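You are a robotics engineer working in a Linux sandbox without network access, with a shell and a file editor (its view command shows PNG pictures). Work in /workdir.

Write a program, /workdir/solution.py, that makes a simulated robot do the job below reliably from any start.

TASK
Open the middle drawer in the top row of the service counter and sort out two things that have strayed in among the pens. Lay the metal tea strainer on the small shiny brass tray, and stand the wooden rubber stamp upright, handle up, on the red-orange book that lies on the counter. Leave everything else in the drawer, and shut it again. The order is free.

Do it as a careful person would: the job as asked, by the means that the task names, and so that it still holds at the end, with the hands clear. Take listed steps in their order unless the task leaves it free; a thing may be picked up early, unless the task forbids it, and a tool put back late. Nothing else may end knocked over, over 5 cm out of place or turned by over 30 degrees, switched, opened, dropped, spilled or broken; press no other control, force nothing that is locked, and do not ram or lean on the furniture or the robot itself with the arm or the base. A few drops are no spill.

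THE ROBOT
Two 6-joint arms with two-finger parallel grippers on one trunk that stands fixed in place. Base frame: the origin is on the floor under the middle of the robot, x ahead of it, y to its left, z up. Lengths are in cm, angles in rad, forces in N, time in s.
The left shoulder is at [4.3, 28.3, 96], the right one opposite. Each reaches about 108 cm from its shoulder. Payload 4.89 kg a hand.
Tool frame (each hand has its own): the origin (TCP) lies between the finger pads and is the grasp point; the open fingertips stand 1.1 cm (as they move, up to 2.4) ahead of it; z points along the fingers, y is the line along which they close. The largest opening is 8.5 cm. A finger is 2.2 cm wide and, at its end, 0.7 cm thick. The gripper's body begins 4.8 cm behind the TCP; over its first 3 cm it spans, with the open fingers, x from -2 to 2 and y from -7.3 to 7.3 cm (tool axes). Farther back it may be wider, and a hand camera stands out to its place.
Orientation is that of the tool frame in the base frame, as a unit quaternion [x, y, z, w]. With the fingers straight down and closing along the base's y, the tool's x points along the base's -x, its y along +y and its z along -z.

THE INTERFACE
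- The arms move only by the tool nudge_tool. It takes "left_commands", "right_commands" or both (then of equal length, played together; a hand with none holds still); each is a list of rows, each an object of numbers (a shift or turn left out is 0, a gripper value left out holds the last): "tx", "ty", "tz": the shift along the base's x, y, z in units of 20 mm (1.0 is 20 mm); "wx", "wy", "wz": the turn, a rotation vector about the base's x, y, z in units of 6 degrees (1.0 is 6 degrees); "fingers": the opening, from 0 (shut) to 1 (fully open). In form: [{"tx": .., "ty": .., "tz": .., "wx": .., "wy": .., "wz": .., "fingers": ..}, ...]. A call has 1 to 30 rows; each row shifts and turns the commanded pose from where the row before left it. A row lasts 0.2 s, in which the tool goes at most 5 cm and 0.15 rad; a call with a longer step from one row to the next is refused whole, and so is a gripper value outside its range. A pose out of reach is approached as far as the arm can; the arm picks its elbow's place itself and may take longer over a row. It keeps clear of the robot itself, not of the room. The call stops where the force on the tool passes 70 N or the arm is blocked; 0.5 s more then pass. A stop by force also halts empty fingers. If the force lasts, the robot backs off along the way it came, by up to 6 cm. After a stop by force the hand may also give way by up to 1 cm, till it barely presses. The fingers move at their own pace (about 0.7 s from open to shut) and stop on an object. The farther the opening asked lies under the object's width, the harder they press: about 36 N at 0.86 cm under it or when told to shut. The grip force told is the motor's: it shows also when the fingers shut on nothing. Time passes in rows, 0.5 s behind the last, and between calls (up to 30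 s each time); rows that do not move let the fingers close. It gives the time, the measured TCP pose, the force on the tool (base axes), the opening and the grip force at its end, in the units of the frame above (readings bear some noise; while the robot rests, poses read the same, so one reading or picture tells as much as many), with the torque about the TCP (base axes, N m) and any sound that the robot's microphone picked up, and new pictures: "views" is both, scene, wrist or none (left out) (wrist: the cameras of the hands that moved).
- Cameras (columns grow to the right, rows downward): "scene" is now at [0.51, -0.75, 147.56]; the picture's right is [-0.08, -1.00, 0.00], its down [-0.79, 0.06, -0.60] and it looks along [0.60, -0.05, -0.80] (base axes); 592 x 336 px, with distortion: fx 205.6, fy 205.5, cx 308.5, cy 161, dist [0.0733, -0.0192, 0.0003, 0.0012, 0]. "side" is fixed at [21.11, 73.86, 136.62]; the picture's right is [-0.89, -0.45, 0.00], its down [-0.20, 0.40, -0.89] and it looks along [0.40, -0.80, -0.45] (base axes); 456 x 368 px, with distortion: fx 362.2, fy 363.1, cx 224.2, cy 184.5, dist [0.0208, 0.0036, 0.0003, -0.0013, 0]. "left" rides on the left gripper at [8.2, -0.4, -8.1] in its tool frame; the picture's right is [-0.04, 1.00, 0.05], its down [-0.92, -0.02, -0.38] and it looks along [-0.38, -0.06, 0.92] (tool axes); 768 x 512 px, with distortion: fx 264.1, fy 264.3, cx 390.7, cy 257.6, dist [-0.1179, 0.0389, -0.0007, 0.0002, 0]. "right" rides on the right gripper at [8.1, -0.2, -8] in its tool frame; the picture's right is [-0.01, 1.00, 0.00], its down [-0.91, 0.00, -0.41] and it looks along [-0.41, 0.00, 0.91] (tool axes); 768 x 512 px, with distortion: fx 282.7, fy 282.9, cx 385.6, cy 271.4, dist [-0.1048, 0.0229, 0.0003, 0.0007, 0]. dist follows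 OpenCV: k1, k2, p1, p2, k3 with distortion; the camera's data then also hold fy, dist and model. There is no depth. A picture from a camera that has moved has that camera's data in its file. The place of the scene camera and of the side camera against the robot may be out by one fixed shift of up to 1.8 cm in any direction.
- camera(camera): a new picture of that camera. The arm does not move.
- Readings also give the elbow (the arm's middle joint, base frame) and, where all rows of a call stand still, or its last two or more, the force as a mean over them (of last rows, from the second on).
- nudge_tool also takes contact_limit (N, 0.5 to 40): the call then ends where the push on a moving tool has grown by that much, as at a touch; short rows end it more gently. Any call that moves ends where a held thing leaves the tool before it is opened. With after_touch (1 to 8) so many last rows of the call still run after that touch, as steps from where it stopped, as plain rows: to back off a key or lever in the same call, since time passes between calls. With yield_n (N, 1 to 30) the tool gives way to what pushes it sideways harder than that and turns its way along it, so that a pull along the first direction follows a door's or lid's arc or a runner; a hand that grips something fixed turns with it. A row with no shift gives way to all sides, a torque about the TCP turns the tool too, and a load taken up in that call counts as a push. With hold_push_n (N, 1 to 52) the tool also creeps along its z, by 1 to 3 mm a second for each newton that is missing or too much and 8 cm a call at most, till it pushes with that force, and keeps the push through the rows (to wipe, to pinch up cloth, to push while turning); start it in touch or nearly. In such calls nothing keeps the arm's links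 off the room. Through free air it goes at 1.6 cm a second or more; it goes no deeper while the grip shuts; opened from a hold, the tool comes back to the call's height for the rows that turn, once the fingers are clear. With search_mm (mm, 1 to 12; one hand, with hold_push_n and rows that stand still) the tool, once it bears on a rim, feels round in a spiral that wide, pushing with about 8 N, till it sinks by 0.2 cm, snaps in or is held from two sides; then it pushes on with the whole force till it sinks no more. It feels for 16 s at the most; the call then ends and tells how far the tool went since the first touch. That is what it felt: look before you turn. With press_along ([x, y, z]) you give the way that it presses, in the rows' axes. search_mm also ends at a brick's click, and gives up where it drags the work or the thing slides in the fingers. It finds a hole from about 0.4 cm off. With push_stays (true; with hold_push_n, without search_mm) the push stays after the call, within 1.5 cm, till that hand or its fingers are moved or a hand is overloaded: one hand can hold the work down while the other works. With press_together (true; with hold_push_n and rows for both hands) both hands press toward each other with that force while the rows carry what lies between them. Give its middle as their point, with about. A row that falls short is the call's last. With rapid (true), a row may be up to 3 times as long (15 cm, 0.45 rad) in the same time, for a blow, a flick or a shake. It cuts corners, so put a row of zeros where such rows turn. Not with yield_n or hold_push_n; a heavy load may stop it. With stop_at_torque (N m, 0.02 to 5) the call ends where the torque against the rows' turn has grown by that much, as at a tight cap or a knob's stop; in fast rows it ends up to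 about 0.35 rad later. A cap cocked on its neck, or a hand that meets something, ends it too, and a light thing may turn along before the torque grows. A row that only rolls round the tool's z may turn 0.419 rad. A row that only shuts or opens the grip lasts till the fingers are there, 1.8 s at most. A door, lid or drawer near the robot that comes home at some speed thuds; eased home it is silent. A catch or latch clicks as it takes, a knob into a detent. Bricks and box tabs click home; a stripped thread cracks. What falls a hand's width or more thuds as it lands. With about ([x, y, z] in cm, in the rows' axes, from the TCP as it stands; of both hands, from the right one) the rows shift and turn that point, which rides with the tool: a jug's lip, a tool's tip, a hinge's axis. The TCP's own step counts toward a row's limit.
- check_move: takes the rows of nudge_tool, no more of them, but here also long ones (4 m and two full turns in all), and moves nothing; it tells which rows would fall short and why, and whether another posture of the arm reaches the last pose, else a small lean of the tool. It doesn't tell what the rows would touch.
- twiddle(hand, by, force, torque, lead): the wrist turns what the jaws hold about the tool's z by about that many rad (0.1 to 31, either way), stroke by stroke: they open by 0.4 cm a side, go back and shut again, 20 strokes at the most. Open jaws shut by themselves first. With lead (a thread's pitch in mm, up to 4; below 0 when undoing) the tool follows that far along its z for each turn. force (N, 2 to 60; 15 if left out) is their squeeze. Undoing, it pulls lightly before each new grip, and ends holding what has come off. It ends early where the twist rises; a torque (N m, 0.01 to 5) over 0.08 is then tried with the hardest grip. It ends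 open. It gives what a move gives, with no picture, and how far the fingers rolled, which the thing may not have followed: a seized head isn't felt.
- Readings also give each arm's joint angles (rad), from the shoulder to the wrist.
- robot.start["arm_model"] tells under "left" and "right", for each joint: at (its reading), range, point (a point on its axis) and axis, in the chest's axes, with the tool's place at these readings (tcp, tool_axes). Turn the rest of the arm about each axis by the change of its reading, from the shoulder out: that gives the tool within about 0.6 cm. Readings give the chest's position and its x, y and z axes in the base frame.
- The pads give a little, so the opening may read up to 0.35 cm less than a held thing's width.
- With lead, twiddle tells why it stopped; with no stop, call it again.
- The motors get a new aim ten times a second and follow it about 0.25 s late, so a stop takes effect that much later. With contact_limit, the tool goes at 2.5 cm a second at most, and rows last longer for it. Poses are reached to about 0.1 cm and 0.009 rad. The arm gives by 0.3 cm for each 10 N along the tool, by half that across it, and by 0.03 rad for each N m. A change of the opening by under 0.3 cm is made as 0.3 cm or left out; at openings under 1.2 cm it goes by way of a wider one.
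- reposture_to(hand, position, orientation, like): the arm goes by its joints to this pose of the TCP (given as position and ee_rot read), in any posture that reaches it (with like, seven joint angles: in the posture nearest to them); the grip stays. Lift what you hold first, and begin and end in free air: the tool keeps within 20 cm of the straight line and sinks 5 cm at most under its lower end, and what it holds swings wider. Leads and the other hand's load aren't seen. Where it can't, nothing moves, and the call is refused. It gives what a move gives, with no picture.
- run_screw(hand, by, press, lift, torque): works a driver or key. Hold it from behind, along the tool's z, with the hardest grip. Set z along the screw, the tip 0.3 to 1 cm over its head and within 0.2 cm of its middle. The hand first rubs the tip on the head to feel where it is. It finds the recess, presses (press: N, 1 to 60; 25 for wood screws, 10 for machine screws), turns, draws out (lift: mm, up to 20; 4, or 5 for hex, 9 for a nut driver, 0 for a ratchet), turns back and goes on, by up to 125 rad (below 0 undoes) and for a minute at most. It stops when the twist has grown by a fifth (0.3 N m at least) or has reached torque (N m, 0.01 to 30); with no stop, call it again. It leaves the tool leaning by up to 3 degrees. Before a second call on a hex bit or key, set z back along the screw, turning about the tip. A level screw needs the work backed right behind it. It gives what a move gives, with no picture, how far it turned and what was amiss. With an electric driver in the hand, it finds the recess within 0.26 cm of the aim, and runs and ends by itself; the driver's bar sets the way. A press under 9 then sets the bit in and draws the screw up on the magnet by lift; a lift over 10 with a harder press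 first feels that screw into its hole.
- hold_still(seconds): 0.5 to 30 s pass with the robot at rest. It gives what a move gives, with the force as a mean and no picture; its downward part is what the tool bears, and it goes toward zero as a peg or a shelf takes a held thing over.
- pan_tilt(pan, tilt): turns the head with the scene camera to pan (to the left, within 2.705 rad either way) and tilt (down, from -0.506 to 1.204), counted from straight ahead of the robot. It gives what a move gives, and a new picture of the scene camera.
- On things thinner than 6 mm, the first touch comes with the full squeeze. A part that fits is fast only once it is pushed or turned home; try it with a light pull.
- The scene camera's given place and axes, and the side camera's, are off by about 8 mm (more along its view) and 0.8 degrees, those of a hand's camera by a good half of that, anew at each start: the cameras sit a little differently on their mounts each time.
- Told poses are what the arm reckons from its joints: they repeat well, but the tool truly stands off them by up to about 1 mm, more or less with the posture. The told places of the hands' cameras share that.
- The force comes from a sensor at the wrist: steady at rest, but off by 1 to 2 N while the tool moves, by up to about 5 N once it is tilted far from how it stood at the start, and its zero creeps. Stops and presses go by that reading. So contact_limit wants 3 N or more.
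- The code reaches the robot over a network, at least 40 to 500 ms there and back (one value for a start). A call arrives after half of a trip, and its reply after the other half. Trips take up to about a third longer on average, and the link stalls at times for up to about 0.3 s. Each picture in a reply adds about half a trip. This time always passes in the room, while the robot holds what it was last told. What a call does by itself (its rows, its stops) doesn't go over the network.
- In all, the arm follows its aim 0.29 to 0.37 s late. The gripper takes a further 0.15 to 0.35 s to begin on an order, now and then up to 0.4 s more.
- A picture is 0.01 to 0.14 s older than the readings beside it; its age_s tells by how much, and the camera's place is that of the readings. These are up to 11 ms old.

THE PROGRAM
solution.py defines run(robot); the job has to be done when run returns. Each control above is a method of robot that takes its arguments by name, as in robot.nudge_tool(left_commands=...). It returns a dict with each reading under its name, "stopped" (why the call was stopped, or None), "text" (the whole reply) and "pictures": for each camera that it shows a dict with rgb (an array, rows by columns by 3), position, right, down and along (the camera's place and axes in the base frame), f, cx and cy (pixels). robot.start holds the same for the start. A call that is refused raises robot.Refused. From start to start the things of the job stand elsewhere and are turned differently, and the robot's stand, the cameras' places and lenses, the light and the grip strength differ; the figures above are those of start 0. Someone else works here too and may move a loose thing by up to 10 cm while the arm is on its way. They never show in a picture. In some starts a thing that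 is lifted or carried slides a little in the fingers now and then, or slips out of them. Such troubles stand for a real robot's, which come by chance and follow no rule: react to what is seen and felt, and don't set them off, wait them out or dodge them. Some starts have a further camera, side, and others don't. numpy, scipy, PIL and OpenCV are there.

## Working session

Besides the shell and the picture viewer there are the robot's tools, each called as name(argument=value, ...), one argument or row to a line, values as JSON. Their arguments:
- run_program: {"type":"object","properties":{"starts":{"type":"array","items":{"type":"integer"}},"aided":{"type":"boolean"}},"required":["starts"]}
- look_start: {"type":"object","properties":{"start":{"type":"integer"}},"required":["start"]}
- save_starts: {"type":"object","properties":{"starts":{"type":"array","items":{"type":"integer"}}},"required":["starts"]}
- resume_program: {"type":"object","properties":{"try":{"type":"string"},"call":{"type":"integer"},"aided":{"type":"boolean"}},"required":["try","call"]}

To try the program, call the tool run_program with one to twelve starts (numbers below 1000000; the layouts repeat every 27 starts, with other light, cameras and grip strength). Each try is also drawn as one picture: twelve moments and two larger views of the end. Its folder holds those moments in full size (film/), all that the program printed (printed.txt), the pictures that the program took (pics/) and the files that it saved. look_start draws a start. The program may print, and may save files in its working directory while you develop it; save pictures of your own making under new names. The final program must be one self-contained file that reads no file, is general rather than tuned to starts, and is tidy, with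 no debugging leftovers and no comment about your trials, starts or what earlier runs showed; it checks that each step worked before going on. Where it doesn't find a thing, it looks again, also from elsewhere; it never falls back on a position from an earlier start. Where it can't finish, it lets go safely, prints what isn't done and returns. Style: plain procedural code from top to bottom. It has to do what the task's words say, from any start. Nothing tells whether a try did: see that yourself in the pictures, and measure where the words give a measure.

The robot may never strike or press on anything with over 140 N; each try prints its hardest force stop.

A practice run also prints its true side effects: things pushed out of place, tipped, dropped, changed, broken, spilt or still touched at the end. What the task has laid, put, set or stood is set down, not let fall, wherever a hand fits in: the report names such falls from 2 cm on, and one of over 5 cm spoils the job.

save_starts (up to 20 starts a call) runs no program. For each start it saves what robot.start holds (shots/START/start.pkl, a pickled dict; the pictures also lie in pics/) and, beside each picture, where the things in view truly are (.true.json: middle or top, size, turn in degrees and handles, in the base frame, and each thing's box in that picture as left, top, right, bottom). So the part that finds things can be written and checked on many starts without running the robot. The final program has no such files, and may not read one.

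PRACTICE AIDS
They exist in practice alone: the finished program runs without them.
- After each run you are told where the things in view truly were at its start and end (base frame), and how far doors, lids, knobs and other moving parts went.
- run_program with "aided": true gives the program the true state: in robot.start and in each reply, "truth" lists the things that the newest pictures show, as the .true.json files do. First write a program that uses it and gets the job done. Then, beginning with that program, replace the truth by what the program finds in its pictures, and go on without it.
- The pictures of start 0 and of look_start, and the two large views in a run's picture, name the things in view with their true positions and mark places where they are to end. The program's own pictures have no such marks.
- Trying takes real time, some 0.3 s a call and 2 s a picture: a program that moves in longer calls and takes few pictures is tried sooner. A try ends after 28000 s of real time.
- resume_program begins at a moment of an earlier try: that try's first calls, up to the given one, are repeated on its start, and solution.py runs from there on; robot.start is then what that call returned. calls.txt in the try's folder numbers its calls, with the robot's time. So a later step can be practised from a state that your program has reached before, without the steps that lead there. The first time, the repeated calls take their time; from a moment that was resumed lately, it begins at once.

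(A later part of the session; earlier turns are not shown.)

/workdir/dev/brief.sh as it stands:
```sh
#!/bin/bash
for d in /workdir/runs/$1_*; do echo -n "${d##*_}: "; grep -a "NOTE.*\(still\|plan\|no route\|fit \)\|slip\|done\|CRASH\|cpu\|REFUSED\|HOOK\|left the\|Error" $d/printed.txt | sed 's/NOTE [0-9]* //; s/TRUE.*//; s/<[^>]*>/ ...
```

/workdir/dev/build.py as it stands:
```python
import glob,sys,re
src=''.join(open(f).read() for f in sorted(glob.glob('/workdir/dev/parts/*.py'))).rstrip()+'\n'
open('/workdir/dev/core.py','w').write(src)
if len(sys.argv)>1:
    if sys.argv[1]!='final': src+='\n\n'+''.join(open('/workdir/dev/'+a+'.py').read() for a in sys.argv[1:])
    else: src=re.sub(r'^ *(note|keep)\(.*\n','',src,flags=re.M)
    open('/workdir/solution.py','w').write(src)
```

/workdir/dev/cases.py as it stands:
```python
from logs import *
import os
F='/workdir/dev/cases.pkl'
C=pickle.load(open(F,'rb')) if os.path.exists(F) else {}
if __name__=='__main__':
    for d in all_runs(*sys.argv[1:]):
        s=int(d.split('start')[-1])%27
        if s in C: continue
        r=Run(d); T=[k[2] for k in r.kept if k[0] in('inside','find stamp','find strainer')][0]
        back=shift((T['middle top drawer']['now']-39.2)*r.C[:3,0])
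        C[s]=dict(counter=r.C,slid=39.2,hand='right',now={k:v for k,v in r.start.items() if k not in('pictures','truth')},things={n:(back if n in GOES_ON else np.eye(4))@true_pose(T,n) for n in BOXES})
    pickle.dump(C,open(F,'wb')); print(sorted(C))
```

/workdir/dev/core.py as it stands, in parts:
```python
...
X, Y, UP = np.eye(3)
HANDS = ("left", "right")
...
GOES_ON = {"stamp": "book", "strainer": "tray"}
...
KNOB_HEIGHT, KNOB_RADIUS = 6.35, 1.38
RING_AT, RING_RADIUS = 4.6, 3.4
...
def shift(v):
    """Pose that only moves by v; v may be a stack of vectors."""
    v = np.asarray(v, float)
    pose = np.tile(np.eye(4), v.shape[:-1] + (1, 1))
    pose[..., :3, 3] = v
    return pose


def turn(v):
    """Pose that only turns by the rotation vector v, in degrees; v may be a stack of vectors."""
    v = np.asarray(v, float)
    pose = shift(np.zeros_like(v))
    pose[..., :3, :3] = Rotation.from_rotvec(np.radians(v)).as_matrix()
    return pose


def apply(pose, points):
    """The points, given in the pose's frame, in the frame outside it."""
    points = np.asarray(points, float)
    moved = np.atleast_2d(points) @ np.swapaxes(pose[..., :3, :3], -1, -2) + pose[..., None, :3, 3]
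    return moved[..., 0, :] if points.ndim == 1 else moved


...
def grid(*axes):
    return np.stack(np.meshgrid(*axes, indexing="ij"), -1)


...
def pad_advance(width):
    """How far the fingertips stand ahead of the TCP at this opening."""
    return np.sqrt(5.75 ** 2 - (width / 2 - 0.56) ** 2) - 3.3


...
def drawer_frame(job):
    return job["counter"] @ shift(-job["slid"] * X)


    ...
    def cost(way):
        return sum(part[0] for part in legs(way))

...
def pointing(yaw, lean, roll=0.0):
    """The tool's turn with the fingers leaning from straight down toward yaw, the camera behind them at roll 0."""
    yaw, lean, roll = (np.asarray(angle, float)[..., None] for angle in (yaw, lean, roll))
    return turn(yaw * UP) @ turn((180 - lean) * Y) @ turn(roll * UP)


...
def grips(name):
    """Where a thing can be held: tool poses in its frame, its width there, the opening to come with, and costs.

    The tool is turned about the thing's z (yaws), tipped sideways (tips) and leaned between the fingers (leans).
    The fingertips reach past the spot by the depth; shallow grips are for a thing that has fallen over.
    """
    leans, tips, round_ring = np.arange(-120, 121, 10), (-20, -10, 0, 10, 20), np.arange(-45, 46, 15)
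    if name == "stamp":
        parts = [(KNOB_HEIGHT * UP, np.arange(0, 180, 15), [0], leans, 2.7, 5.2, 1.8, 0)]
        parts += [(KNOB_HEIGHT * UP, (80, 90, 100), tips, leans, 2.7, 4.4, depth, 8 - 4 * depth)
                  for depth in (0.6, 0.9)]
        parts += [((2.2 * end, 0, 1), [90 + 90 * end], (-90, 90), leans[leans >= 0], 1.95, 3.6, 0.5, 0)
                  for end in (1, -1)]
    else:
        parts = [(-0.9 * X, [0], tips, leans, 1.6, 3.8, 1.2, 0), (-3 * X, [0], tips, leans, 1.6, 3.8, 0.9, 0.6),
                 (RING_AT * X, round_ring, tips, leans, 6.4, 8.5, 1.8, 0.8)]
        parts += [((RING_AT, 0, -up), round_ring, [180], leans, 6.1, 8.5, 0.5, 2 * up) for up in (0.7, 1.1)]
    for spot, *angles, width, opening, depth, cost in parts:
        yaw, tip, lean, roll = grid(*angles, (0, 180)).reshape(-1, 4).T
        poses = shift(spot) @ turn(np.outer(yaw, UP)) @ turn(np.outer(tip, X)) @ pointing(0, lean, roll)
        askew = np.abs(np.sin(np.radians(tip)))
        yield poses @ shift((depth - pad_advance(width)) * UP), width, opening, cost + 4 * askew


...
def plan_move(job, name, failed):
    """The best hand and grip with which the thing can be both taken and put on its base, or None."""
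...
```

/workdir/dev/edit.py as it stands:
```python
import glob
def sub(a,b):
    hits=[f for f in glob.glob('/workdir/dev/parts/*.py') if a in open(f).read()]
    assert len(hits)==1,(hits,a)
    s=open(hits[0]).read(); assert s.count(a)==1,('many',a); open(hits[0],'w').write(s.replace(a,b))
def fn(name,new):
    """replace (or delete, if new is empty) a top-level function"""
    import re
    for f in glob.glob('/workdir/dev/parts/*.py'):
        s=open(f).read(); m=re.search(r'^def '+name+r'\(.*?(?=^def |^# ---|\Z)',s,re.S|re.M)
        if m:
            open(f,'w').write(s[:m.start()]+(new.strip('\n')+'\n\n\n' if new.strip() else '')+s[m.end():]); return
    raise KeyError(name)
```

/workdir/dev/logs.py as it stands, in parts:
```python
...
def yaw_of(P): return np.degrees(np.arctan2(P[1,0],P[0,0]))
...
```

```bash
cd /workdir/dev && grep -a "NOTE.*\(plan strainer\|fit strainer\|handle\)" ../runs/018_start119/printed.txt | cut -c1-200; grep -ah "NOTE.*plan s" ../runs/01[1238]_*/printed.txt | awk '{print $(NF-1)}' | sort -n | head -8 | tr '\n' ' '; cat > t33.py <<'E'
from cases import *
last=[]
core.note=lambda *a:last.append(a)
j=C[11]; P=j['things']['strainer']; L=np.linalg.inv(drawer_frame(j))@P; print(L[:3,3],yaw_of(L))
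for dy in (-1.2,-0.9,-0.6,-0.4,-0.2,0,0.3):
    row=[]
    for dyaw in (-3,0,3):
        job=dict(j,things=dict(j['things'])); job['things']['stamp']=job['things']['book']@shift(2.4*UP)
        job['things']['strainer']=shift(P[:3,3]+dy*j['counter'][:3,1])@turn(dyaw*UP)@shift(-P[:3,3])@P
        p=plan_move(job,'strainer',[]); a=last[-1]; row.append((a[-2],a[-1],round(float(a[3]),1) if p else None, p[1]['width'] if p else None))
    print(dy,row)
E
python3 t33.py
```

```text
NOTE 39 handle <[ 58.72 -11.17  69.37] yaw -6.9 tilt 0.0> 0.61  ERR [-0.08 -0.07 -0.03]
NOTE 39 options ((right handle_hold 90 35.44) (right handle_hold -90 35.44) (left handle_hold 90 22.09)) 
NOTE 68 fit strainer <[ 45.08 -29.25  60.81] yaw 162.6 tilt 13.7> 0.38 (0.38)  TRUE [45.3, -29.0, 60.9] 163.0 3
NOTE 110 fit strainer <[ 45.09 -29.22  60.81] yaw 162.6 tilt 13.7> 0.36 (0.36)  TRUE [45.3, -29.0, 60.9] 163.0 3
NOTE 110 plan strainer right 3.83 6.40 <[ 40.82 -27.88  61.9 ] yaw -63.4 tilt 149.6> <[ 75.82 -44.73  88.9 ] yaw -55.9 tilt 149.6> 6 6 
NOTE 141 fit strainer <[ 80.42 -45.51  87.81] yaw 168.8 tilt 13.7> 0.47 (0.47)  TRUE [80.4, -45.5, 87.9] 170.0 3
NOTE 161 options ((right handle_hold 90 0.00) (right handle_hold -90 0.00) (left handle_hold 90 0.00)) 
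NOTE 177 handle <[ 64.33 -11.85  69.42] yaw -6.9 tilt 0.0> 0.60  ERR [-0.17 -0.05  0.02]
0 0 4 5 6 17 26 30 [ 18.59 -19.45 -24.2 ] 169.99966778702213
-1.2 [(0, 0, None, None), (0, 0, None, None), (0, 0, None, None)]
-0.9 [(0, 0, None, None), (0, 0, None, None), (0, 0, None, None)]
-0.6 [(0, 0, None, None), (0, 0, None, None), (0, 0, None, None)]
-0.4 [(14, 14, 3.2, 6.4), (0, 0, None, None), (0, 0, None, None)]
-0.2 [(27, 11, 2.3, 6.4), (0, 0, None, None), (0, 0, None, None)]
0 [(31, 10, 2.0, 6.4), (17, 12, 3.3, 6.4), (0, 0, None, None)]
0.3 [(31, 13, 1.8, 6.4), (27, 10, 2.2, 6.4), (0, 0, None, None)]
```

```bash
cd /workdir/dev && cat > t34.py <<'E'
from cases import *
import inspect
last=[]
core.note=lambda *a:last.append(a)
src=inspect.getsource(core.grips); psrc=inspect.getsource(core.pose_costs)
def use(extra,lim=0.4):
    exec(src.replace("    for spot, *angles","        parts += [%s]\n    for spot, *angles"%extra),core.__dict__)
    exec(psrc.replace('< 0.4)','< %s)'%lim),core.__dict__)
j=C[11]; P=j['things']['strainer']
for tag,extra,lim in (('A','(RING_AT*X,(-55,55),tips,leans,6.4,8.5,1.8,3)',0.4),('B','(RING_AT*X,(-55,-45,45,55),tips,leans,6.4,7.8,1.5,3)',0.4),('B30','(RING_AT*X,(-55,-45,45,55),(-28,-20,20,28),leans,6.4,8.0,1.5,3)',0.52),('C','(-0.9*X,[0],(-30,30),leans,1.6,3.2,1.2,3)',0.55),('D',','.join('(RING_AT*X+3.2*apply(turn(%d*UP),%d*Y),[%d],tips,leans,0.5,2.6,0.9,3)'%(a,s,a) for a in(-45,45) for s in(1,-1)),0.4)):
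  use(extra,lim); print(tag)
  for dy in (-1.0,-0.6,-0.3,0):
    row=[]
    for dyaw in (-3,0,3,6):
        job=dict(j,things=dict(j['things'])); job['things']['stamp']=job['things']['book']@shift(2.4*UP)
        job['things']['strainer']=shift(P[:3,3]+dy*j['counter'][:3,1])@turn(dyaw*UP)@shift(-P[:3,3])@P
        p=core.plan_move(job,'strainer',[]); a=last[-1]; row.append((a[-2],a[-1],round(float(a[3]),1) if p else None))
    print('  ',dy,row)
E
python3 t34.py
```

```text
A
   -1.0 [(24, 11, 4.4), (0, 0, None), (0, 0, None), (0, 0, None)]
   -0.6 [(34, 13, 4.1), (20, 11, 4.5), (0, 0, None), (0, 0, None)]
   -0.3 [(57, 11, 2.4), (30, 15, 4.2), (2, 2, 7.7), (0, 0, None)]
   0 [(65, 10, 2.0), (49, 12, 3.3), (27, 13, 4.3), (2, 2, 8.4)]
B
   -1.0 [(46, 15, 4.3), (0, 0, None), (0, 0, None), (0, 0, None)]
   -0.6 [(60, 11, 4.0), (42, 15, 4.3), (0, 0, None), (0, 0, None)]
   -0.3 [(109, 11, 2.4), (47, 13, 4.1), (34, 13, 4.5), (0, 0, None)]
   0 [(116, 10, 2.0), (87, 11, 3.3), (41, 14, 4.2), (16, 14, 5.6)]
B30
   -1.0 [(6, 6, 6.4), (0, 0, None), (0, 0, None), (0, 0, None)]
   -0.6 [(10, 10, 5.6), (4, 4, 6.7), (0, 0, None), (0, 0, None)]
   -0.3 [(40, 11, 2.4), (7, 7, 6.0), (4, 4, 7.2), (0, 0, None)]
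   0 [(62, 10, 2.0), (32, 12, 3.3), (5, 5, 6.4), (4, 4, 7.8)]
C
   -1.0 [(0, 0, None), (0, 0, None), (0, 0, None), (0, 0, None)]
   -0.6 [(0, 0, None), (0, 0, None), (0, 0, None), (0, 0, None)]
   -0.3 [(27, 11, 2.4), (0, 0, None), (0, 0, None), (0, 0, None)]
   0 [(31, 10, 2.0), (17, 12, 3.3), (0, 0, None), (0, 0, None)]
D
   -1.0 [(113, 16, 3.3), (108, 15, 3.3), (109, 15, 3.3), (102, 14, 3.2)]
   -0.6 [(119, 13, 3.3), (114, 12, 3.3), (112, 12, 3.3), (108, 11, 3.2)]
   -0.3 [(164, 11, 2.4), (118, 12, 3.2), (118, 12, 3.2), (112, 12, 3.2)]
   0 [(179, 10, 2.0), (143, 11, 3.2), (128, 12, 3.2), (120, 12, 3.2)]
```

```bash
cd /workdir/dev && python3 - <<'E'
from edit import *
fn('grips','''
def stamp_holds(tips, leans):
    """By the knob; a stamp that has fallen over also with the fingertips only, or by an end of its block."""
    holds = [(KNOB_HEIGHT * UP, np.arange(0, 180, 15), [0], leans, 2.7, 5.2, 1.8, 0)]
    for depth in (0.6, 0.9):
        holds.append((KNOB_HEIGHT * UP, (80, 90, 100), tips, leans, 2.7, 4.4, depth, 8 - 4 * depth))
    for end in (1, -1):
        holds.append(((2.2 * end, 0, 1), [90 + 90 * end], (-90, 90), leans[leans >= 0], 1.95, 3.6, 0.5, 0))
    return holds


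def strainer_holds(tips, leans):
    """By the handle or across the ring, also upside down; close to a wall by a pinch of the rim."""
    round_ring = np.arange(-45, 46, 15)
    holds = [(-0.9 * X, [0], tips, leans, 1.6, 3.8, 1.2, 0), (-3 * X, [0], tips, leans, 1.6, 3.8, 0.9, 0.6),
             (RING_AT * X, round_ring, tips, leans, 6.4, 8.5, 1.8, 0.8),
             (RING_AT * X, (-55, -45, 45, 55), tips, leans, 6.4, 7.8, 1.5, 3)]
    for up in (0.7, 1.1):
        holds.append(((RING_AT, 0, -up), round_ring, [180], leans, 6.1, 8.5, 0.5, 2 * up))
    for yaw in (-130, -50, 50, 130):
        rim = RING_AT * X + apply(turn(yaw * UP), (RING_RADIUS - 0.3) * Y)
        holds.append((rim, [yaw], tips, leans[np.abs(leans) < 35], 0.6, 2.4, 0.8, 6))
    return holds


def grips(name):
    """Where a thing can be held: tool poses in its frame, its width there, the opening to come with, and costs.

    A hold names the spot; the tool's turns about the thing's z, its tips sideways and its leans between the
    fingers; the width; the opening; how far the fingertips reach past the spot; and a cost.
    """
    holds = stamp_holds if name == "stamp" else strainer_holds
    for spot, *angles, width, opening, depth, cost in holds((-20, -10, 0, 10, 20), np.arange(-120, 121, 10)):
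        yaw, tip, lean, roll = grid(*angles, (0, 180)).reshape(-1, 4).T
        poses = shift(spot) @ turn(np.outer(yaw, UP)) @ turn(np.outer(tip, X)) @ pointing(0, lean, roll)
        askew = np.abs(np.sin(np.radians(tip)))
        yield poses @ shift((depth - pad_advance(width)) * UP), width, opening, cost + 4 * askew
''')
E
cat > rimhook.py <<'E'


_sh = strainer_holds


def strainer_holds(tips, leans):
    return _sh(tips, leans)[-4:]
E
python3 build.py debug rimhook
```

```text
(no output)
```

run_program(
  starts=[11,119,120,122],
  aided=true,
)

```text
start 11: the program ran to its end; ended at 272 s after 180 calls; force stops 0; side effects: none; picture: runs/019_start11/film.png
truly, at the start (base frame, cm): middle top drawer middle [81.7, -13.9, 62.2], slid to 5.7 (shut 0.0, open 40.0); book middle [98.5, 0.4, 86.2], turned -86.0 degrees; tea strainer middle [78.5, -33.2, 60.9], turned 163.0 degrees; brass tray top [80.3, -45.4, 85.5], turned 170.0 degrees; brass tray middle [80.3, -45.4, 85.8], turned 170.0 degrees
truly, at the end (base frame, cm): middle top drawer middle [87.3, -14.6, 62.2], slid to 0.0 (shut 0.0, open 40.0); rubber stamp middle [98.9, 0.5, 91.6], turned 96.0 degrees; book middle [98.5, 0.4, 86.2], turned -54.0 degrees; tea strainer middle [80.7, -45.6, 87.9], turned 168.0 degrees; brass tray top [80.3, -45.4, 85.5], turned 170.0 degrees
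truly, parts that move: middle top drawer slides from 0 (shut) to 400 (open) mm: 57 at the start, -0 to 395.3 on the way, 0 at the end; cover of slow sundays turns from 0 (shut) to 178 (open) degrees: -0 at the start, -0 to -0 on the way, -0 at the end; middle second drawer slides from 0 (shut) to 400 (open) mm: 0 at the start, 0 to 0 on the way, 0 at the end; left top drawer slides from 0 (shut) to 400 (open) mm: 0 at the start, 0 to 0 on the way, 0 at the end; towel warmer door turns from 0 (shut) to 110 (open) degrees: 0 at the start, 0 to 0 on the way, 0 at the end; towel warmer switch turns from 0 (shut) to 44 (open) degrees: 0 at the start, 0 to 0 on the way, 0 at the end; right top drawer slides from 0 (shut) to 400 (open) mm: 57.5 at the start, 57.5 to 57.5 on the way, 57.5 at the end

start 119: the program ran to its end; ended at 299 s after 180 calls; force stops 0; side effects: none; picture: runs/019_start119/film.png
truly, at the start (base frame, cm): middle top drawer middle [81.7, -13.9, 62.2], slid to 5.7 (shut 0.0, open 40.0); book middle [98.5, 0.4, 86.2], turned -86.0 degrees; tea strainer middle [78.5, -33.2, 60.9], turned 163.0 degrees; brass tray top [80.3, -45.4, 85.5], turned 170.0 degrees; brass tray middle [80.3, -45.4, 85.8], turned 170.0 degrees
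truly, at the end (base frame, cm): middle top drawer middle [87.3, -14.6, 62.2], slid to 0.0 (shut 0.0, open 40.0); rubber stamp middle [98.6, 0.4, 91.6], turned 94.0 degrees; book middle [98.5, 0.4, 86.2], turned -77.0 degrees; tea strainer middle [80.8, -45.1, 87.9], turned 173.0 degrees; brass tray top [80.3, -45.4, 85.5], turned 170.0 degrees
truly, parts that move: middle top drawer slides from 0 (shut) to 400 (open) mm: 57 at the start, -0 to 392.9 on the way, 0 at the end; cover of slow sundays turns from 0 (shut) to 178 (open) degrees: -0 at the start, -0 to -0 on the way, -0 at the end; middle second drawer slides from 0 (shut) to 400 (open) mm: 0 at the start, 0 to 0 on the way, 0 at the end; left top drawer slides from 0 (shut) to 400 (open) mm: 0 at the start, 0 to 0 on the way, 0 at the end; towel warmer door turns from 0 (shut) to 110 (open) degrees: 0 at the start, 0 to 0 on the way, 0 at the end; towel warmer switch turns from 0 (shut) to 44 (open) degrees: 0 at the start, 0 to 0 on the way, 0 at the end; right top drawer slides from 0 (shut) to 400 (open) mm: 57.5 at the start, 57.5 to 57.5 on the way, 57.5 at the end

start 120: the program ran to its end; ended at 271 s after 184 calls; force stops 0; side effects: none; picture: runs/019_start120/film.png
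truly, at the start (base frame, cm): middle top drawer middle [85.3, 4.1, 61.3], slid to 0.0 (shut 0.0, open 40.0); book middle [90.0, 23.8, 85.3], turned -70.0 degrees; brass tray top [80.3, -16.2, 84.6], turned -172.0 degrees; cover of slow sundays middle [90.0, 23.6, 86.6], turned to -0.0 degrees (shut 0.0, open 178.0); brass tray middle [80.3, -16.2, 84.9], turned -172.0 degrees
truly, at the end (base frame, cm): middle top drawer middle [85.3, 4.1, 61.3], slid to 0.01 (shut 0.0, open 40.0); rubber stamp middle [90.1, 23.8, 90.7], turned 82.0 degrees; book middle [90.0, 23.8, 85.3], turned -62.0 degrees; tea strainer middle [80.5, -15.9, 87.0], turned -170.0 degrees; brass tray top [80.3, -16.2, 84.6], turned -172.0 degrees
truly, parts that move: middle top drawer slides from 0 (shut) to 400 (open) mm: 0 at the start, 0 to 393.4 on the way, 0.1 at the end; cover of slow sundays turns from 0 (shut) to 178 (open) degrees: -0 at the start, -0 to -0 on the way, -0 at the end; towel warmer switch turns from 0 (shut) to 44 (open) degrees: 0 at the start, 0 to 0 on the way, 0 at the end; middle second drawer slides from 0 (shut) to 400 (open) mm: 0 at the start, 0 to 0 on the way, 0 at the end; towel warmer door turns from 0 (shut) to 110 (open) degrees: 0 at the start, 0 to 0 on the way, 0 at the end; lamp button slides from 0 (shut) to 2 (open) mm: -0 at the start, -0 to -0 on the way, -0 at the end; left top drawer slides from 0 (shut) to 400 (open) mm: 0 at the start, 0 to 0 on the way, 0 at the end

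start 122: the program ran to its end; ended at 301 s after 181 calls; force stops 0; side effects: none; picture: runs/019_start122/film.png
truly, at the start (base frame, cm): middle top drawer middle [78.7, 9.0, 61.3], slid to 7.73 (shut 0.0, open 40.0); rubber stamp middle [83.4, 16.7, 61.5], turned -140.0 degrees; book middle [93.4, 27.7, 85.4], turned -78.0 degrees; tea strainer middle [85.2, -1.2, 60.0], turned -177.0 degrees; brass tray top [80.3, -8.6, 84.6], turned 6.0 degrees; brass tray middle [80.3, -8.6, 84.9], turned 6.0 degrees
truly, at the end (base frame, cm): middle top drawer middle [86.4, 9.7, 61.3], slid to 0.02 (shut 0.0, open 40.0); rubber stamp middle [93.7, 27.6, 90.7], turned -138.0 degrees; book middle [93.4, 27.7, 85.4], turned -64.0 degrees; tea strainer middle [80.3, -8.9, 87.0], turned -171.0 degrees; brass tray top [80.3, -8.6, 84.6], turned 6.0 degrees
truly, parts that move: middle top drawer slides from 0 (shut) to 400 (open) mm: 77.3 at the start, 0.2 to 394.2 on the way, 0.2 at the end; cover of slow sundays turns from 0 (shut) to 178 (open) degrees: -0 at the start, -0 to -0 on the way, -0 at the end; middle second drawer slides from 0 (shut) to 400 (open) mm: 0 at the start, 0 to 0 on the way, 0 at the end; towel warmer door turns from 0 (shut) to 110 (open) degrees: 0 at the start, 0 to 0 on the way, 0 at the end; towel warmer switch turns from 0 (shut) to 44 (open) degrees: 0 at the start, 0 to 0 on the way, 0 at the end; left top drawer slides from 0 (shut) to 400 (open) mm: 0 at the start, 0 to 0 on the way, 0 at the end
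```

```bash
cd /workdir && dev/brief.sh 019 700; for s in 11 120; do awk '/plan strainer/{p=1} p{print; n++} n>24{exit}' runs/019_start$s/printed.txt | grep -v camera | cut -c1-190; done
```

```text
start11: fit R 0.33 |fit S 0.38 |plan S right 1.45 2.70 153 28 |still S 0.49 |still S 0.35 |still book 0.60 |fit S 0.33 |fit R 0.34 |plan R right 6.22 0.60 129 11 |still R 0.50 |still R 0.46 |still tray 0.69 |fit R 0.39 |fit S 0.35 |All done.|cpu 19.0|
start119: fit R 0.37 |fit S 0.39 |plan S right 1.41 2.70 165 24 |still S 0.34 |still S 0.21 |still book 0.36 |fit S 0.35 |fit R 0.35 |plan R right 6.30 0.60 128 13 |still R 0.43 |still R 0.32 |still tray 0.64 |fit R 0.47 |fit S 0.35 |All done.|cpu 19.9|
start120: fit R 0.43 |fit S 0.37 |plan S left 0.33 2.70 493 28 |still S 0.36 |still S 0.31 |still book 0.50 |fit S 0.31 |fit R 0.47 |plan R left 6.26 0.60 256 22 |still R 0.50 |still R 0.53 |still tray 0.62 |fit R 0.39 |fit S 0.31 |All done.|cpu 22.5|
start122: fit R 0.45 |fit S 0.33 |plan S left 0.16 2.70 1214 32 |still S 0.48 |still S 0.42 |still book 0.65 |fit S 0.35 |fit R 0.46 |plan R left 6.12 0.60 338 19 |still R 0.46 |still R 0.51 |still tray 0.61 |fit R 0.48 |fit S 0.34 |All done.|cpu 21.3|
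NOTE 110 plan strainer right 6.22 0.60 <[ 43.52 -26.29  63.06] yaw 112.8 tilt 169.5> <[ 78.69 -42.99  90.06] yaw 121.0 tilt 169.5> 129 11 
  call 111 160.1 right 3 [43.48, -18.35, 81.48] F [0.6, 0.6, 0.5] w 2.41 
  call 113 162.9 right 10 [44.81, -25.53, 70.93] F [1.1, 0.2, 0.6] w 2.41 
NOTE 114 still strainer <[ 44.74 -29.02  60.92] yaw 163.2 tilt 13.7> 0.50  TRUE [45.0, -29.0, 60.9] 163.0 3
  call 115 166.2 right 12 [44.07, -26.04, 66.54] F [0.6, -0.2, 0.2] w 2.41 
NOTE 116 still strainer <[ 44.64 -28.94  60.92] yaw 161.7 tilt 13.7> 0.46  TRUE [45.0, -29.0, 60.9] 163.0 3
  call 117 169.2 right 10 [43.5, -26.19, 63.15] F [1.3, 0.3, 0.7] w 2.41 
  call 118 171.1 right 3 [43.42, -26.23, 63.24] F [0.4, -0.3, 5.4] w 0.72 
  call 119 173.6 right 9 [43.96, -26.02, 68.08] F [1.0, 0.2, -0.3] w 0.64 
  call 121 175.9 right 7 [45.73, -24.96, 78.92] F [1.1, -0.1, -0.2] w 0.64 
  call 122 178.7 right 10 [45.71, -25.01, 97.04] F [1.0, 0.6, -0.1] w 0.64 
  call 123 182.0 right 13 [72.57, -24.94, 97.03] F [0.9, 0.3, -0.3] w 0.61 
  call 124 184.7 right 10 [78.75, -43.0, 95.02] F [1.4, -0.2, 0.1] w 0.61 
NOTE 125 still tray <[ 80.29 -45.73  85.07] yaw 170.5 tilt 0.0> 0.69  TRUE [80.3, -45.4, 85.8] 170.0 0
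  call 126 187.4 right 9 [78.66, -42.97, 91.58] F [0.7, 0.6, 0.3] w 0.61 
  call 127 189.8 right 25 [78.65, -42.97, 90.62] F [0.0, -0.1, 0.7] w 0.64 stopped in row 9 (right hand): the force on the tool changed by as much as was asked; the commanded pose now lies o
  call 128 hold_still {'seconds': 0.8}
  call 129 192.9 right 3 [78.67, -42.97, 90.63] F [0.7, -0.2, 0.1] w 2.41 
  call 130 195.4 right 9 [79.92, -42.14, 98.44] F [0.7, 0.5, 0.2] w 2.41 
  call 132 198.0 right 9 [76.96, -36.09, 108.14] F [0.4, 0.3, 0.1] w 2.41 
  call 135 200.0 right 5 [85.24, -37.07, 108.24] F [0.2, 0.1, 1.3] w 2.41 
NOTE 116 plan strainer left 6.26 0.60 <[53.79 -8.01 62.15] yaw 151.1 tilt 164.8> <[ 77.81 -14.08  89.15] yaw 140.9 tilt 164.8> 256 22 
  call 117 166.8 left 3 [43.14, -8.36, 80.66] F [0.4, 0.5, -0.5] w 2.44 
  call 119 168.8 left 7 [53.2, -6.0, 69.8] F [0.6, 0.9, -0.2] w 2.44 
NOTE 120 still strainer <[56.57 -9.57 60.04] yaw -161.6 tilt 13.7> 0.50  TRUE [56.7, -9.4, 60.0] -162.0 3
  call 121 171.8 left 11 [53.49, -7.12, 65.58] F [0.3, 0.4, 0.6] w 2.44 
NOTE 122 still strainer <[56.8  -9.37 60.04] yaw -161.7 tilt 13.7> 0.53  TRUE [56.7, -9.4, 60.0] -162.0 3
  call 123 174.6 left 10 [53.98, -7.74, 62.15] F [0.5, 0.3, 0.3] w 2.44 
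  call 124 176.5 left 3 [54.0, -7.8, 62.37] F [-0.5, -0.1, 3.8] w 0.69 
  call 125 178.9 left 9 [53.77, -6.95, 67.0] F [0.0, 0.5, -0.6] w 0.69 
  call 127 182.7 left 15 [44.72, -7.76, 96.3] F [0.2, 0.1, -1.2] w 0.69 
  call 128 186.6 left 16 [77.78, -14.02, 94.16] F [0.0, 0.6, 0.2] w 0.69 
NOTE 129 still tray <[ 80.36 -16.    84.19] yaw -172.0 tilt 0.0> 0.62  TRUE [80.3, -16.2, 84.9] -172.0 0
  call 130 189.4 left 10 [77.78, -14.11, 90.67] F [0.3, 0.7, -0.3] w 0.69 
  call 131 191.8 left 25 [77.84, -14.14, 89.56] F [0.3, 0.7, 0.1] w 0.69 stopped in row 9 (left hand): the force on the tool changed by as much as was asked; the commanded pose now lies on t
  call 132 hold_still {'seconds': 0.8}
  call 133 194.8 left 3 [77.84, -14.15, 89.57] F [0.3, 0.5, 0.1] w 2.39 
  call 134 197.2 left 9 [77.59, -12.03, 97.26] F [0.8, 0.3, -1.0] w 2.39 
  call 136 199.5 left 8 [71.24, -7.97, 107.52] F [0.0, -0.4, -0.1] w 2.39 
  call 139 201.4 left 5 [79.52, -7.29, 106.67] F [-0.2, -0.2, 0.1] w 2.39 
  call 142 203.6 left 7 [73.62, -25.89, 103.27] F [-0.2, 0.1, 0.7] w 2.39 
```

```bash
cd /workdir/dev && python3 - <<'E'
from edit import *
sub('''             (RING_AT * X, round_ring, tips, leans, 6.4, 8.5, 1.8, 0.8),
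             (RING_AT * X, (-55, -45, 45, 55), tips, leans, 6.4, 7.8, 1.5, 3)]
''','''             (RING_AT * X, round_ring, tips, leans, 6.4, 8.5, 1.8, 0.8)]
''')
sub('0.6, 2.4, 0.8, 6))','0.65, 2.4, 0.8, 2.5))')
E
python3 build.py final; cat > t35.py <<'E'
from cases import *
rng=np.random.default_rng(3); last=[]
core.note=lambda *a:last.append(a)
for name in GOES_ON:
  out=[]
  for s,j in sorted(C.items()):
    res=[]
    for k in range(5):
        E=shift(rng.uniform(-1,1,3)*[.5,.5,1.2])
        job=dict(j,counter=E@j['counter'],things={n:E@p for n,p in j['things'].items()},hand=HANDS[k%2])
        less=rng.uniform(0,1.3); job['slid']-=less
        for n in GOES_ON: job['things'][n]=shift(less*j['counter'][:3,0])@job['things'][n]
        if name=='strainer': job['things']['stamp']=job['things']['book']@shift(2.4*UP)
        P=job['things'][name]
        job['things'][name]=shift(P[:3,3]+rng.uniform(-.6,.6,3)*[1,1,0])@turn(rng.uniform(-4,4)*UP)@shift(-P[:3,3])@P
        p=plan_move(job,name,[]); a=last[-1]; res.append((a[-2],float(a[3]) if p else 99))
    res=np.array(res); out.append('%d:%d/%.1f'%(s,res[:,0].min(),res[:,1].max()))
  print(name,*out,flush=True)
E
(timeout 560 python3 t35.py > o0.txt 2>&1 &) ; timeout 560 python3 t24.py 2 strainer,0,moved strainer,0,drawer stamp,0,moved strainer,0,counter; sleep 20; cat o0.txt
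```

```text
strainer,0,moved {'ok': 54} 74s
strainer,0,drawer {'ok': 54} 91s
stamp,0,moved {'ok': 54} 200s
strainer,0,counter {'ok': 54} 68s
stamp 0:16/2.5 1:634/0.5 2:628/0.2 3:619/0.2 4:103/0.8 5:720/0.6 6:969/1.5 7:1587/0.6 8:98/2.1 9:1319/0.8 10:1304/4.2 11:107/1.9 12:372/0.6 13:458/0.5 14:1159/0.3 15:125/1.5 16:278/1.0 17:164/1.0 18:1326/0.3 19:718/0.6 20:1108/0.6 21:312/0.8 22:489/1.1 23:528/0.4 24:339/0.6 25:535/0.9 26:931/0.3
```

```bash
cd /workdir/dev && sleep 90; cat o0.txt | tail -1; python3 build.py debug hook
```

```text
stamp 0:16/2.5 1:634/0.5 2:628/0.2 3:619/0.2 4:103/0.8 5:720/0.6 6:969/1.5 7:1587/0.6 8:98/2.1 9:1319/0.8 10:1304/4.2 11:107/1.9 12:372/0.6 13:458/0.5 14:1159/0.3 15:125/1.5 16:278/1.0 17:164/1.0 18:1326/0.3 19:718/0.6 20:1108/0.6 21:312/0.8 22:489/1.1 23:528/0.4 24:339/0.6 25:535/0.9 26:931/0.3
```

run_program(
  starts=[702518,122,128,3,9,21],
  aided=true,
)

```text
start 702518: the program ran to its end; ended at 419 s after 261 calls; force stops 0; side effects: none; picture: runs/020_start702518/film.png
truly, at the start (base frame, cm): middle top drawer middle [77.4, -4.9, 61.8], slid to 7.16 (shut 0.0, open 40.0); rubber stamp middle [66.8, -0.5, 62.0], turned 23.0 degrees; book middle [91.2, 13.7, 85.8], turned -103.0 degrees; tea strainer middle [84.4, -16.3, 60.4], turned 8.0 degrees; brass tray top [81.3, -11.4, 85.1], turned 156.0 degrees; brass tray middle [81.3, -11.4, 85.4], turned 156.0 degrees
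truly, at the end (base frame, cm): middle top drawer middle [84.5, -4.9, 61.8], slid to 0.0 (shut 0.0, open 40.0); rubber stamp middle [91.1, 13.9, 91.2], turned 47.0 degrees; book middle [91.2, 13.7, 85.8], turned -122.0 degrees; tea strainer middle [81.2, -11.2, 87.4], turned -24.0 degrees; brass tray top [81.3, -11.4, 85.1], turned 156.0 degrees
truly, parts that move: middle top drawer slides from 0 (shut) to 400 (open) mm: 71.6 at the start, -0 to 394.7 on the way, 0 at the end; cover of slow sundays turns from 0 (shut) to 178 (open) degrees: -0 at the start, -0 to -0 on the way, -0 at the end; middle second drawer slides from 0 (shut) to 400 (open) mm: 59.5 at the start, 59.5 to 59.5 on the way, 59.5 at the end; towel warmer door turns from 0 (shut) to 110 (open) degrees: 0 at the start, 0 to 0 on the way, 0 at the end; towel warmer switch turns from 0 (shut) to 44 (open) degrees: 0 at the start, 0 to 0 on the way, 0 at the end; ink pad lid turns from 0 (shut) to 120 (open) degrees: -0 at the start, -0 to -0 on the way, -0 at the end; right top drawer slides from 0 (shut) to 400 (open) mm: 0 at the start, 0 to 0 on the way, 0 at the end

start 122: the program ran to its end; ended at 441 s after 270 calls; force stops 0; side effects: stamp was dropped, not set down; picture: runs/020_start122/film.png
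truly, at the start (base frame, cm): middle top drawer middle [78.7, 9.0, 61.3], slid to 7.73 (shut 0.0, open 40.0); rubber stamp middle [83.4, 16.7, 61.5], turned -140.0 degrees; book middle [93.4, 27.7, 85.4], turned -78.0 degrees; tea strainer middle [85.2, -1.2, 60.0], turned -177.0 degrees; brass tray top [80.3, -8.6, 84.6], turned 6.0 degrees; brass tray middle [80.3, -8.6, 84.9], turned 6.0 degrees
truly, at the end (base frame, cm): middle top drawer middle [86.4, 9.7, 61.3], slid to 0.03 (shut 0.0, open 40.0); rubber stamp middle [93.6, 27.9, 90.7], turned 12.0 degrees; book middle [93.4, 27.7, 85.4], turned -22.0 degrees; tea strainer middle [80.4, -8.6, 87.0], turned -175.0 degrees; brass tray top [80.3, -8.6, 84.6], turned 6.0 degrees
truly, parts that move: middle top drawer slides from 0 (shut) to 400 (open) mm: 77.3 at the start, 0.1 to 393.3 on the way, 0.3 at the end; cover of slow sundays turns from 0 (shut) to 178 (open) degrees: -0 at the start, -0 to -0 on the way, -0 at the end; middle second drawer slides from 0 (shut) to 400 (open) mm: 0 at the start, 0 to 0 on the way, 0 at the end; towel warmer door turns from 0 (shut) to 110 (open) degrees: 0 at the start, 0 to 0 on the way, 0 at the end; towel warmer switch turns from 0 (shut) to 44 (open) degrees: 0 at the start, 0 to 0 on the way, 0 at the end; ink pad lid turns from 0 (shut) to 120 (open) degrees: -0 at the start, -0 to -0 on the way, -0 at the end; right top drawer slides from 0 (shut) to 400 (open) mm: 0 at the start, 0 to 0 on the way, 0 at the end; left top drawer slides from 0 (shut) to 400 (open) mm: 0 at the start, 0 to 0 on the way, 0 at the end

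start 128: the program ran to its end; ended at 515 s after 325 calls; force stops 0; side effects: strainer was dropped, not set down; tea strainer was let fall 6 cm into its place; picture: runs/020_start128/film.png
truly, at the start (base frame, cm): middle top drawer middle [88.2, -6.8, 61.8], slid to 0.0 (shut 0.0, open 40.0); book middle [95.7, 11.2, 85.8], turned -71.0 degrees; brass tray top [86.2, -29.5, 85.0], turned 19.0 degrees
truly, at the end (base frame, cm): middle top drawer middle [88.2, -6.8, 61.8], slid to 0.0 (shut 0.0, open 40.0); rubber stamp middle [95.8, 11.3, 91.1], turned -71.0 degrees; book middle [95.7, 11.2, 85.8], turned -63.0 degrees; tea strainer middle [86.4, -29.4, 87.4], turned -161.0 degrees; brass tray top [86.2, -29.5, 85.0], turned 19.0 degrees
truly, parts that move: middle top drawer slides from 0 (shut) to 400 (open) mm: 0 at the start, 0 to 393.6 on the way, 0 at the end; cover of slow sundays turns from 0 (shut) to 178 (open) degrees: -0 at the start, -0 to -0 on the way, -0 at the end; middle second drawer slides from 0 (shut) to 400 (open) mm: 0 at the start, 0 to 0 on the way, 0 at the end; towel warmer door turns from 0 (shut) to 110 (open) degrees: 0 at the start, 0 to 0 on the way, 0 at the end; left top drawer slides from 0 (shut) to 400 (open) mm: 0 at the start, 0 to 0 on the way, 0 at the end; lamp button slides from 0 (shut) to 2 (open) mm: -0 at the start, -0 to -0 on the way, -0 at the end; towel warmer switch turns from 0 (shut) to 44 (open) degrees: 0 at the start, 0 to 0 on the way, 0 at the end; right top drawer slides from 0 (shut) to 400 (open) mm: 0 at the start, 0 to 0 on the way, 0 at the end

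start 3: the program ran to its end; ended at 410 s after 257 calls; force stops 0; side effects: none; picture: runs/020_start3/film.png
truly, at the start (base frame, cm): middle top drawer middle [81.3, 3.7, 61.6], slid to 0.0 (shut 0.0, open 40.0); book middle [87.3, 22.6, 85.6], turned -98.0 degrees; brass tray top [77.3, -5.3, 84.8], turned 116.0 degrees; brass tray middle [77.3, -5.3, 85.1], turned 116.0 degrees; cover of slow sundays middle [87.2, 22.4, 86.9], turned to -0.0 degrees (shut 0.0, open 178.0)
truly, at the end (base frame, cm): middle top drawer middle [81.3, 3.7, 61.6], slid to 0.0 (shut 0.0, open 40.0); rubber stamp middle [87.3, 22.3, 90.9], turned -40.0 degrees; book middle [87.3, 22.6, 85.6], turned -94.0 degrees; tea strainer middle [77.4, -5.5, 87.2], turned 117.0 degrees; brass tray top [77.3, -5.3, 84.8], turned 116.0 degrees
truly, parts that move: middle top drawer slides from 0 (shut) to 400 (open) mm: 0 at the start, 0 to 394.2 on the way, 0 at the end; cover of slow sundays turns from 0 (shut) to 178 (open) degrees: -0 at the start, -0 to -0 on the way, -0 at the end; middle second drawer slides from 0 (shut) to 400 (open) mm: 0 at the start, 0 to 0 on the way, 0 at the end; left top drawer slides from 0 (shut) to 400 (open) mm: 0 at the start, 0 to 0 on the way, 0 at the end; towel warmer door turns from 0 (shut) to 110 (open) degrees: 0 at the start, 0 to 0 on the way, 0 at the end; towel warmer switch turns from 0 (shut) to 44 (open) degrees: 0 at the start, 0 to 0 on the way, 0 at the end; lamp button slides from 0 (shut) to 2 (open) mm: -0 at the start, -0 to -0 on the way, -0 at the end; right top drawer slides from 0 (shut) to 400 (open) mm: 0 at the start, 0 to 0 on the way, 0 at the end

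start 9: the program ran to its end; ended at 515 s after 339 calls; force stops 0; side effects: none; picture: runs/020_start9/film.png
truly, at the start (base frame, cm): middle top drawer middle [88.5, 2.0, 62.2], slid to 0.0 (shut 0.0, open 40.0); book middle [95.4, 20.9, 86.2], turned -88.0 degrees; brass tray top [84.1, -4.8, 85.5], turned 140.0 degrees
truly, at the end (base frame, cm): middle top drawer middle [88.5, 2.0, 62.2], slid to 0.0 (shut 0.0, open 40.0); rubber stamp middle [95.5, 21.3, 91.6], turned -48.0 degrees; book middle [95.4, 20.9, 86.2], turned 62.0 degrees; tea strainer middle [83.9, -4.6, 87.8], turned -39.0 degrees; brass tray top [84.1, -4.8, 85.5], turned 140.0 degrees
truly, parts that move: middle top drawer slides from 0 (shut) to 400 (open) mm: 0 at the start, 0 to 390.2 on the way, 0 at the end; cover of slow sundays turns from 0 (shut) to 178 (open) degrees: -0 at the start, -0 to -0 on the way, -0 at the end; middle second drawer slides from 0 (shut) to 400 (open) mm: 73.3 at the start, 73.3 to 73.3 on the way, 73.3 at the end; right top drawer slides from 0 (shut) to 400 (open) mm: 0 at the start, 0 to 0 on the way, 0 at the end; towel warmer door turns from 0 (shut) to 110 (open) degrees: 0 at the start, 0 to 0 on the way, 0 at the end; towel warmer switch turns from 0 (shut) to 44 (open) degrees: 0 at the start, 0 to 0 on the way, 0 at the end; lamp button slides from 0 (shut) to 2 (open) mm: -0 at the start, -0 to -0 on the way, -0 at the end; left top drawer slides from 0 (shut) to 400 (open) mm: 0 at the start, 0 to 0 on the way, 0 at the end

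start 21: the program ran to its end; ended at 428 s after 242 calls; force stops 0; side effects: pen was pushed out of place; pen was pushed out of place; stamp was dropped, not set down; picture: runs/020_start21/film.png
truly, at the start (base frame, cm): middle top drawer middle [80.6, 6.6, 62.6], slid to 2.87 (shut 0.0, open 40.0); book middle [91.1, 29.2, 86.6], turned -75.0 degrees; brass tray top [94.2, -2.4, 85.9], turned -43.0 degrees
truly, at the end (base frame, cm): middle top drawer middle [83.4, 6.9, 62.6], slid to 0.0 (shut 0.0, open 40.0); rubber stamp middle [91.0, 29.4, 92.0], turned -179.0 degrees; book middle [91.1, 29.2, 86.6], turned -71.0 degrees; tea strainer middle [94.2, -2.5, 88.2], turned 137.0 degrees; brass tray top [94.2, -2.4, 85.9], turned -43.0 degrees
truly, parts that move: middle top drawer slides from 0 (shut) to 400 (open) mm: 28.7 at the start, 0 to 393.2 on the way, 0 at the end; cover of slow sundays turns from 0 (shut) to 178 (open) degrees: -0 at the start, -0 to -0 on the way, -0 at the end; towel warmer door turns from 0 (shut) to 110 (open) degrees: 0 at the start, 0 to 0 on the way, 0 at the end; middle second drawer slides from 0 (shut) to 400 (open) mm: 0 at the start, 0 to 0 on the way, 0 at the end; left top drawer slides from 0 (shut) to 400 (open) mm: 51.3 at the start, 51.3 to 51.3 on the way, 51.3 at the end; towel warmer switch turns from 0 (shut) to 44 (open) degrees: 0 at the start, 0 to 0 on the way, 0 at the end; lamp button slides from 0 (shut) to 2 (open) mm: -0 at the start, -0 to -0 on the way, -0 at the end; ink pad lid turns from 0 (shut) to 120 (open) degrees: -0 at the start, -0 to -0 on the way, -0 at the end
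```

```bash
cd /workdir && python3 dev/build.py final; dev/brief.sh 020 1100
```

```text
start122: fit R 0.44 |fit S 0.32 |plan S left 0.10 2.70 1224 31 |still S 0.45 |still S 0.44 |HOOK S tilt base|still book 0.44 |The S slipped out of the fingers.|fit S 0.39 |plan S left 7.69 2.70 81 79 |still S 0.02 |fit S 0.36 |plan S left 7.69 2.70 48 42 |still S 0.53 |still S 0.52 |still book 0.46 |fit S 0.32 |fit R 0.44 |plan R left 0.26 1.60 1094 11 |still R 0.60 |still R 0.52 |HOOK R mid|HOOK dropped at [ -4. -14. 11.]|The R slipped out of the fingers.|fit R 0.50 |plan R left 0.24 1.60 815 9 |still R 0.48 |still R 0.43 |still tray 0.22 |still tray 0.30 |fit R 0.47 |fit S 0.33 |All done.|cpu 38.9|
start128: fit R 0.41 |fit S 0.35 |plan S left 0.57 2.70 1223 177 |still S 0.47 |still S 0.37 |HOOK S tilt base|still book 0.61 |The S slipped out of the fingers.|fit S 0.36 |plan S left 38.24 1.95 14 14 |still S 0.48 |still S 0.61 |still book 0.30 |fit S 0.43 |plan S right 33.26 2.70 175 175 |still S 0.61 |still S -0.05 |fit S 0.45 |plan S right 33.21 2.70 142 142 |still S 0.51 |still S 0.47 |still book 0.75 |fit S 0.36 |plan S left 0.57 2.70 1386 153 |still S 0.58 |still S 0.54 |still book 0.53 |fit S 0.31 |fit R 0.52 |plan R right 1.71 1.60 585 39 |still R 0.63 |still R 0.55 |HOOK R tilt counter|still tray 0.55 |The R slipped out of the fingers.|fit R 0.46 |plan R right 0.96 6.40 511 10 |still R 0.65 |still R 0.61 |still tray 0.79 |fit R 0.49 |fit S 0.38 |All done.|cpu 57.4|
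start21: fit R 0.41 |fit S 0.37 |plan S left 0.37 2.70 475 15 |still S 0.58 |still S 0.51 |HOOK S tilt base|still book 0.55 |The S slipped out of the fingers.|fit S 0.31 |plan S left 7.63 2.70 127 123 |still S 0.29 |still S 0.33 |still book 0.43 |fit S 0.30 |fit R 0.41 |plan R left 1.03 1.60 1157 95 |still R 0.46 |still R 0.53 |HOOK R mid|HOOK dropped at [-15. -9. 12.]|The R slipped out of the fingers.|fit R 0.40 |plan R left 1.03 1.60 1282 115 |still R 0.55 |still R 0.52 |still tray 0.64 |fit R 0.35 |fit S 0.30 |All done.|cpu 40.6|
start3: fit R 0.48 |fit S 0.32 |plan S left 0.01 2.70 695 9 |still S 0.34 |still S 0.30 |HOOK S tilt counter|still book 0.71 |The S slipped out of the fingers.|fit S 0.37 |plan S left 7.44 2.70 148 146 |still S 0.15 |fit S 0.35 |plan S left 7.44 2.70 148 141 |still S 0.66 |still S 0.63 |still book 0.66 |fit S 0.30 |fit R 0.48 |plan R left 0.09 1.60 1013 9 |still R 0.64 |still R 0.63 |HOOK R base|still tray -0.06 |no route left True |still tray 0.27 |still tray 0.55 |fit R 0.46 |fit S 0.31 |All done.|cpu 40.2|
start702518: fit R 0.48 |fit S 0.31 |plan S left 0.63 2.70 703 38 |still S 0.40 |still S 0.27 |HOOK S mid|HOOK dropped at [ 7. 14. 14.]|The S slipped out of the fingers.|fit S 0.18 |fit S 0.18 |fit S 0.33 |plan S left 7.43 2.70 152 123 |still S 0.36 |still S 0.36 |still book 0.59 |fit S 0.33 |fit R 0.45 |plan R right 0.32 1.60 793 13 |still R 0.66 |still R 0.55 |HOOK R base|still tray -0.01 |still tray -0.00 |still tray 0.20 |still tray 0.79 |fit R 0.42 |fit S 0.33 |All done.|cpu 38.5|
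start9: fit R 0.45 |fit S 0.36 |plan S left 0.72 2.70 1345 170 |still S 0.43 |still S 0.38 |HOOK S tilt drawer|The S slipped out of the fingers.|fit S 0.38 |plan S right 38.98 1.95 12 12 |still S 0.44 |still S 0.49 |still book 0.00 |still book 0.00 |fit S 0.42 |plan S right 32.58 2.70 133 133 |still S 0.52 |still S 0.57 |still book 0.40 |fit S 0.39 |plan S left 1.68 2.70 864 240 |still S 0.55 |still S 0.51 |still book 0.21 |still book 0.46 |fit S 0.26 |fit R 0.35 |plan R left 1.67 6.40 213 12 |still R 0.58 |still R 0.57 |HOOK R mid|HOOK dropped at [ 4. -6. 10.]|The R slipped out of the fingers.|fit R 0.15 |fit R 0.23 |fit R 0.42 |plan R left 0.45 1.60 1411 12 |still R 0.51 |still R 0.51 |still tray 0.58 |fit R 0.40 |fit S 0.27 |All done.|cpu 53.9|
```

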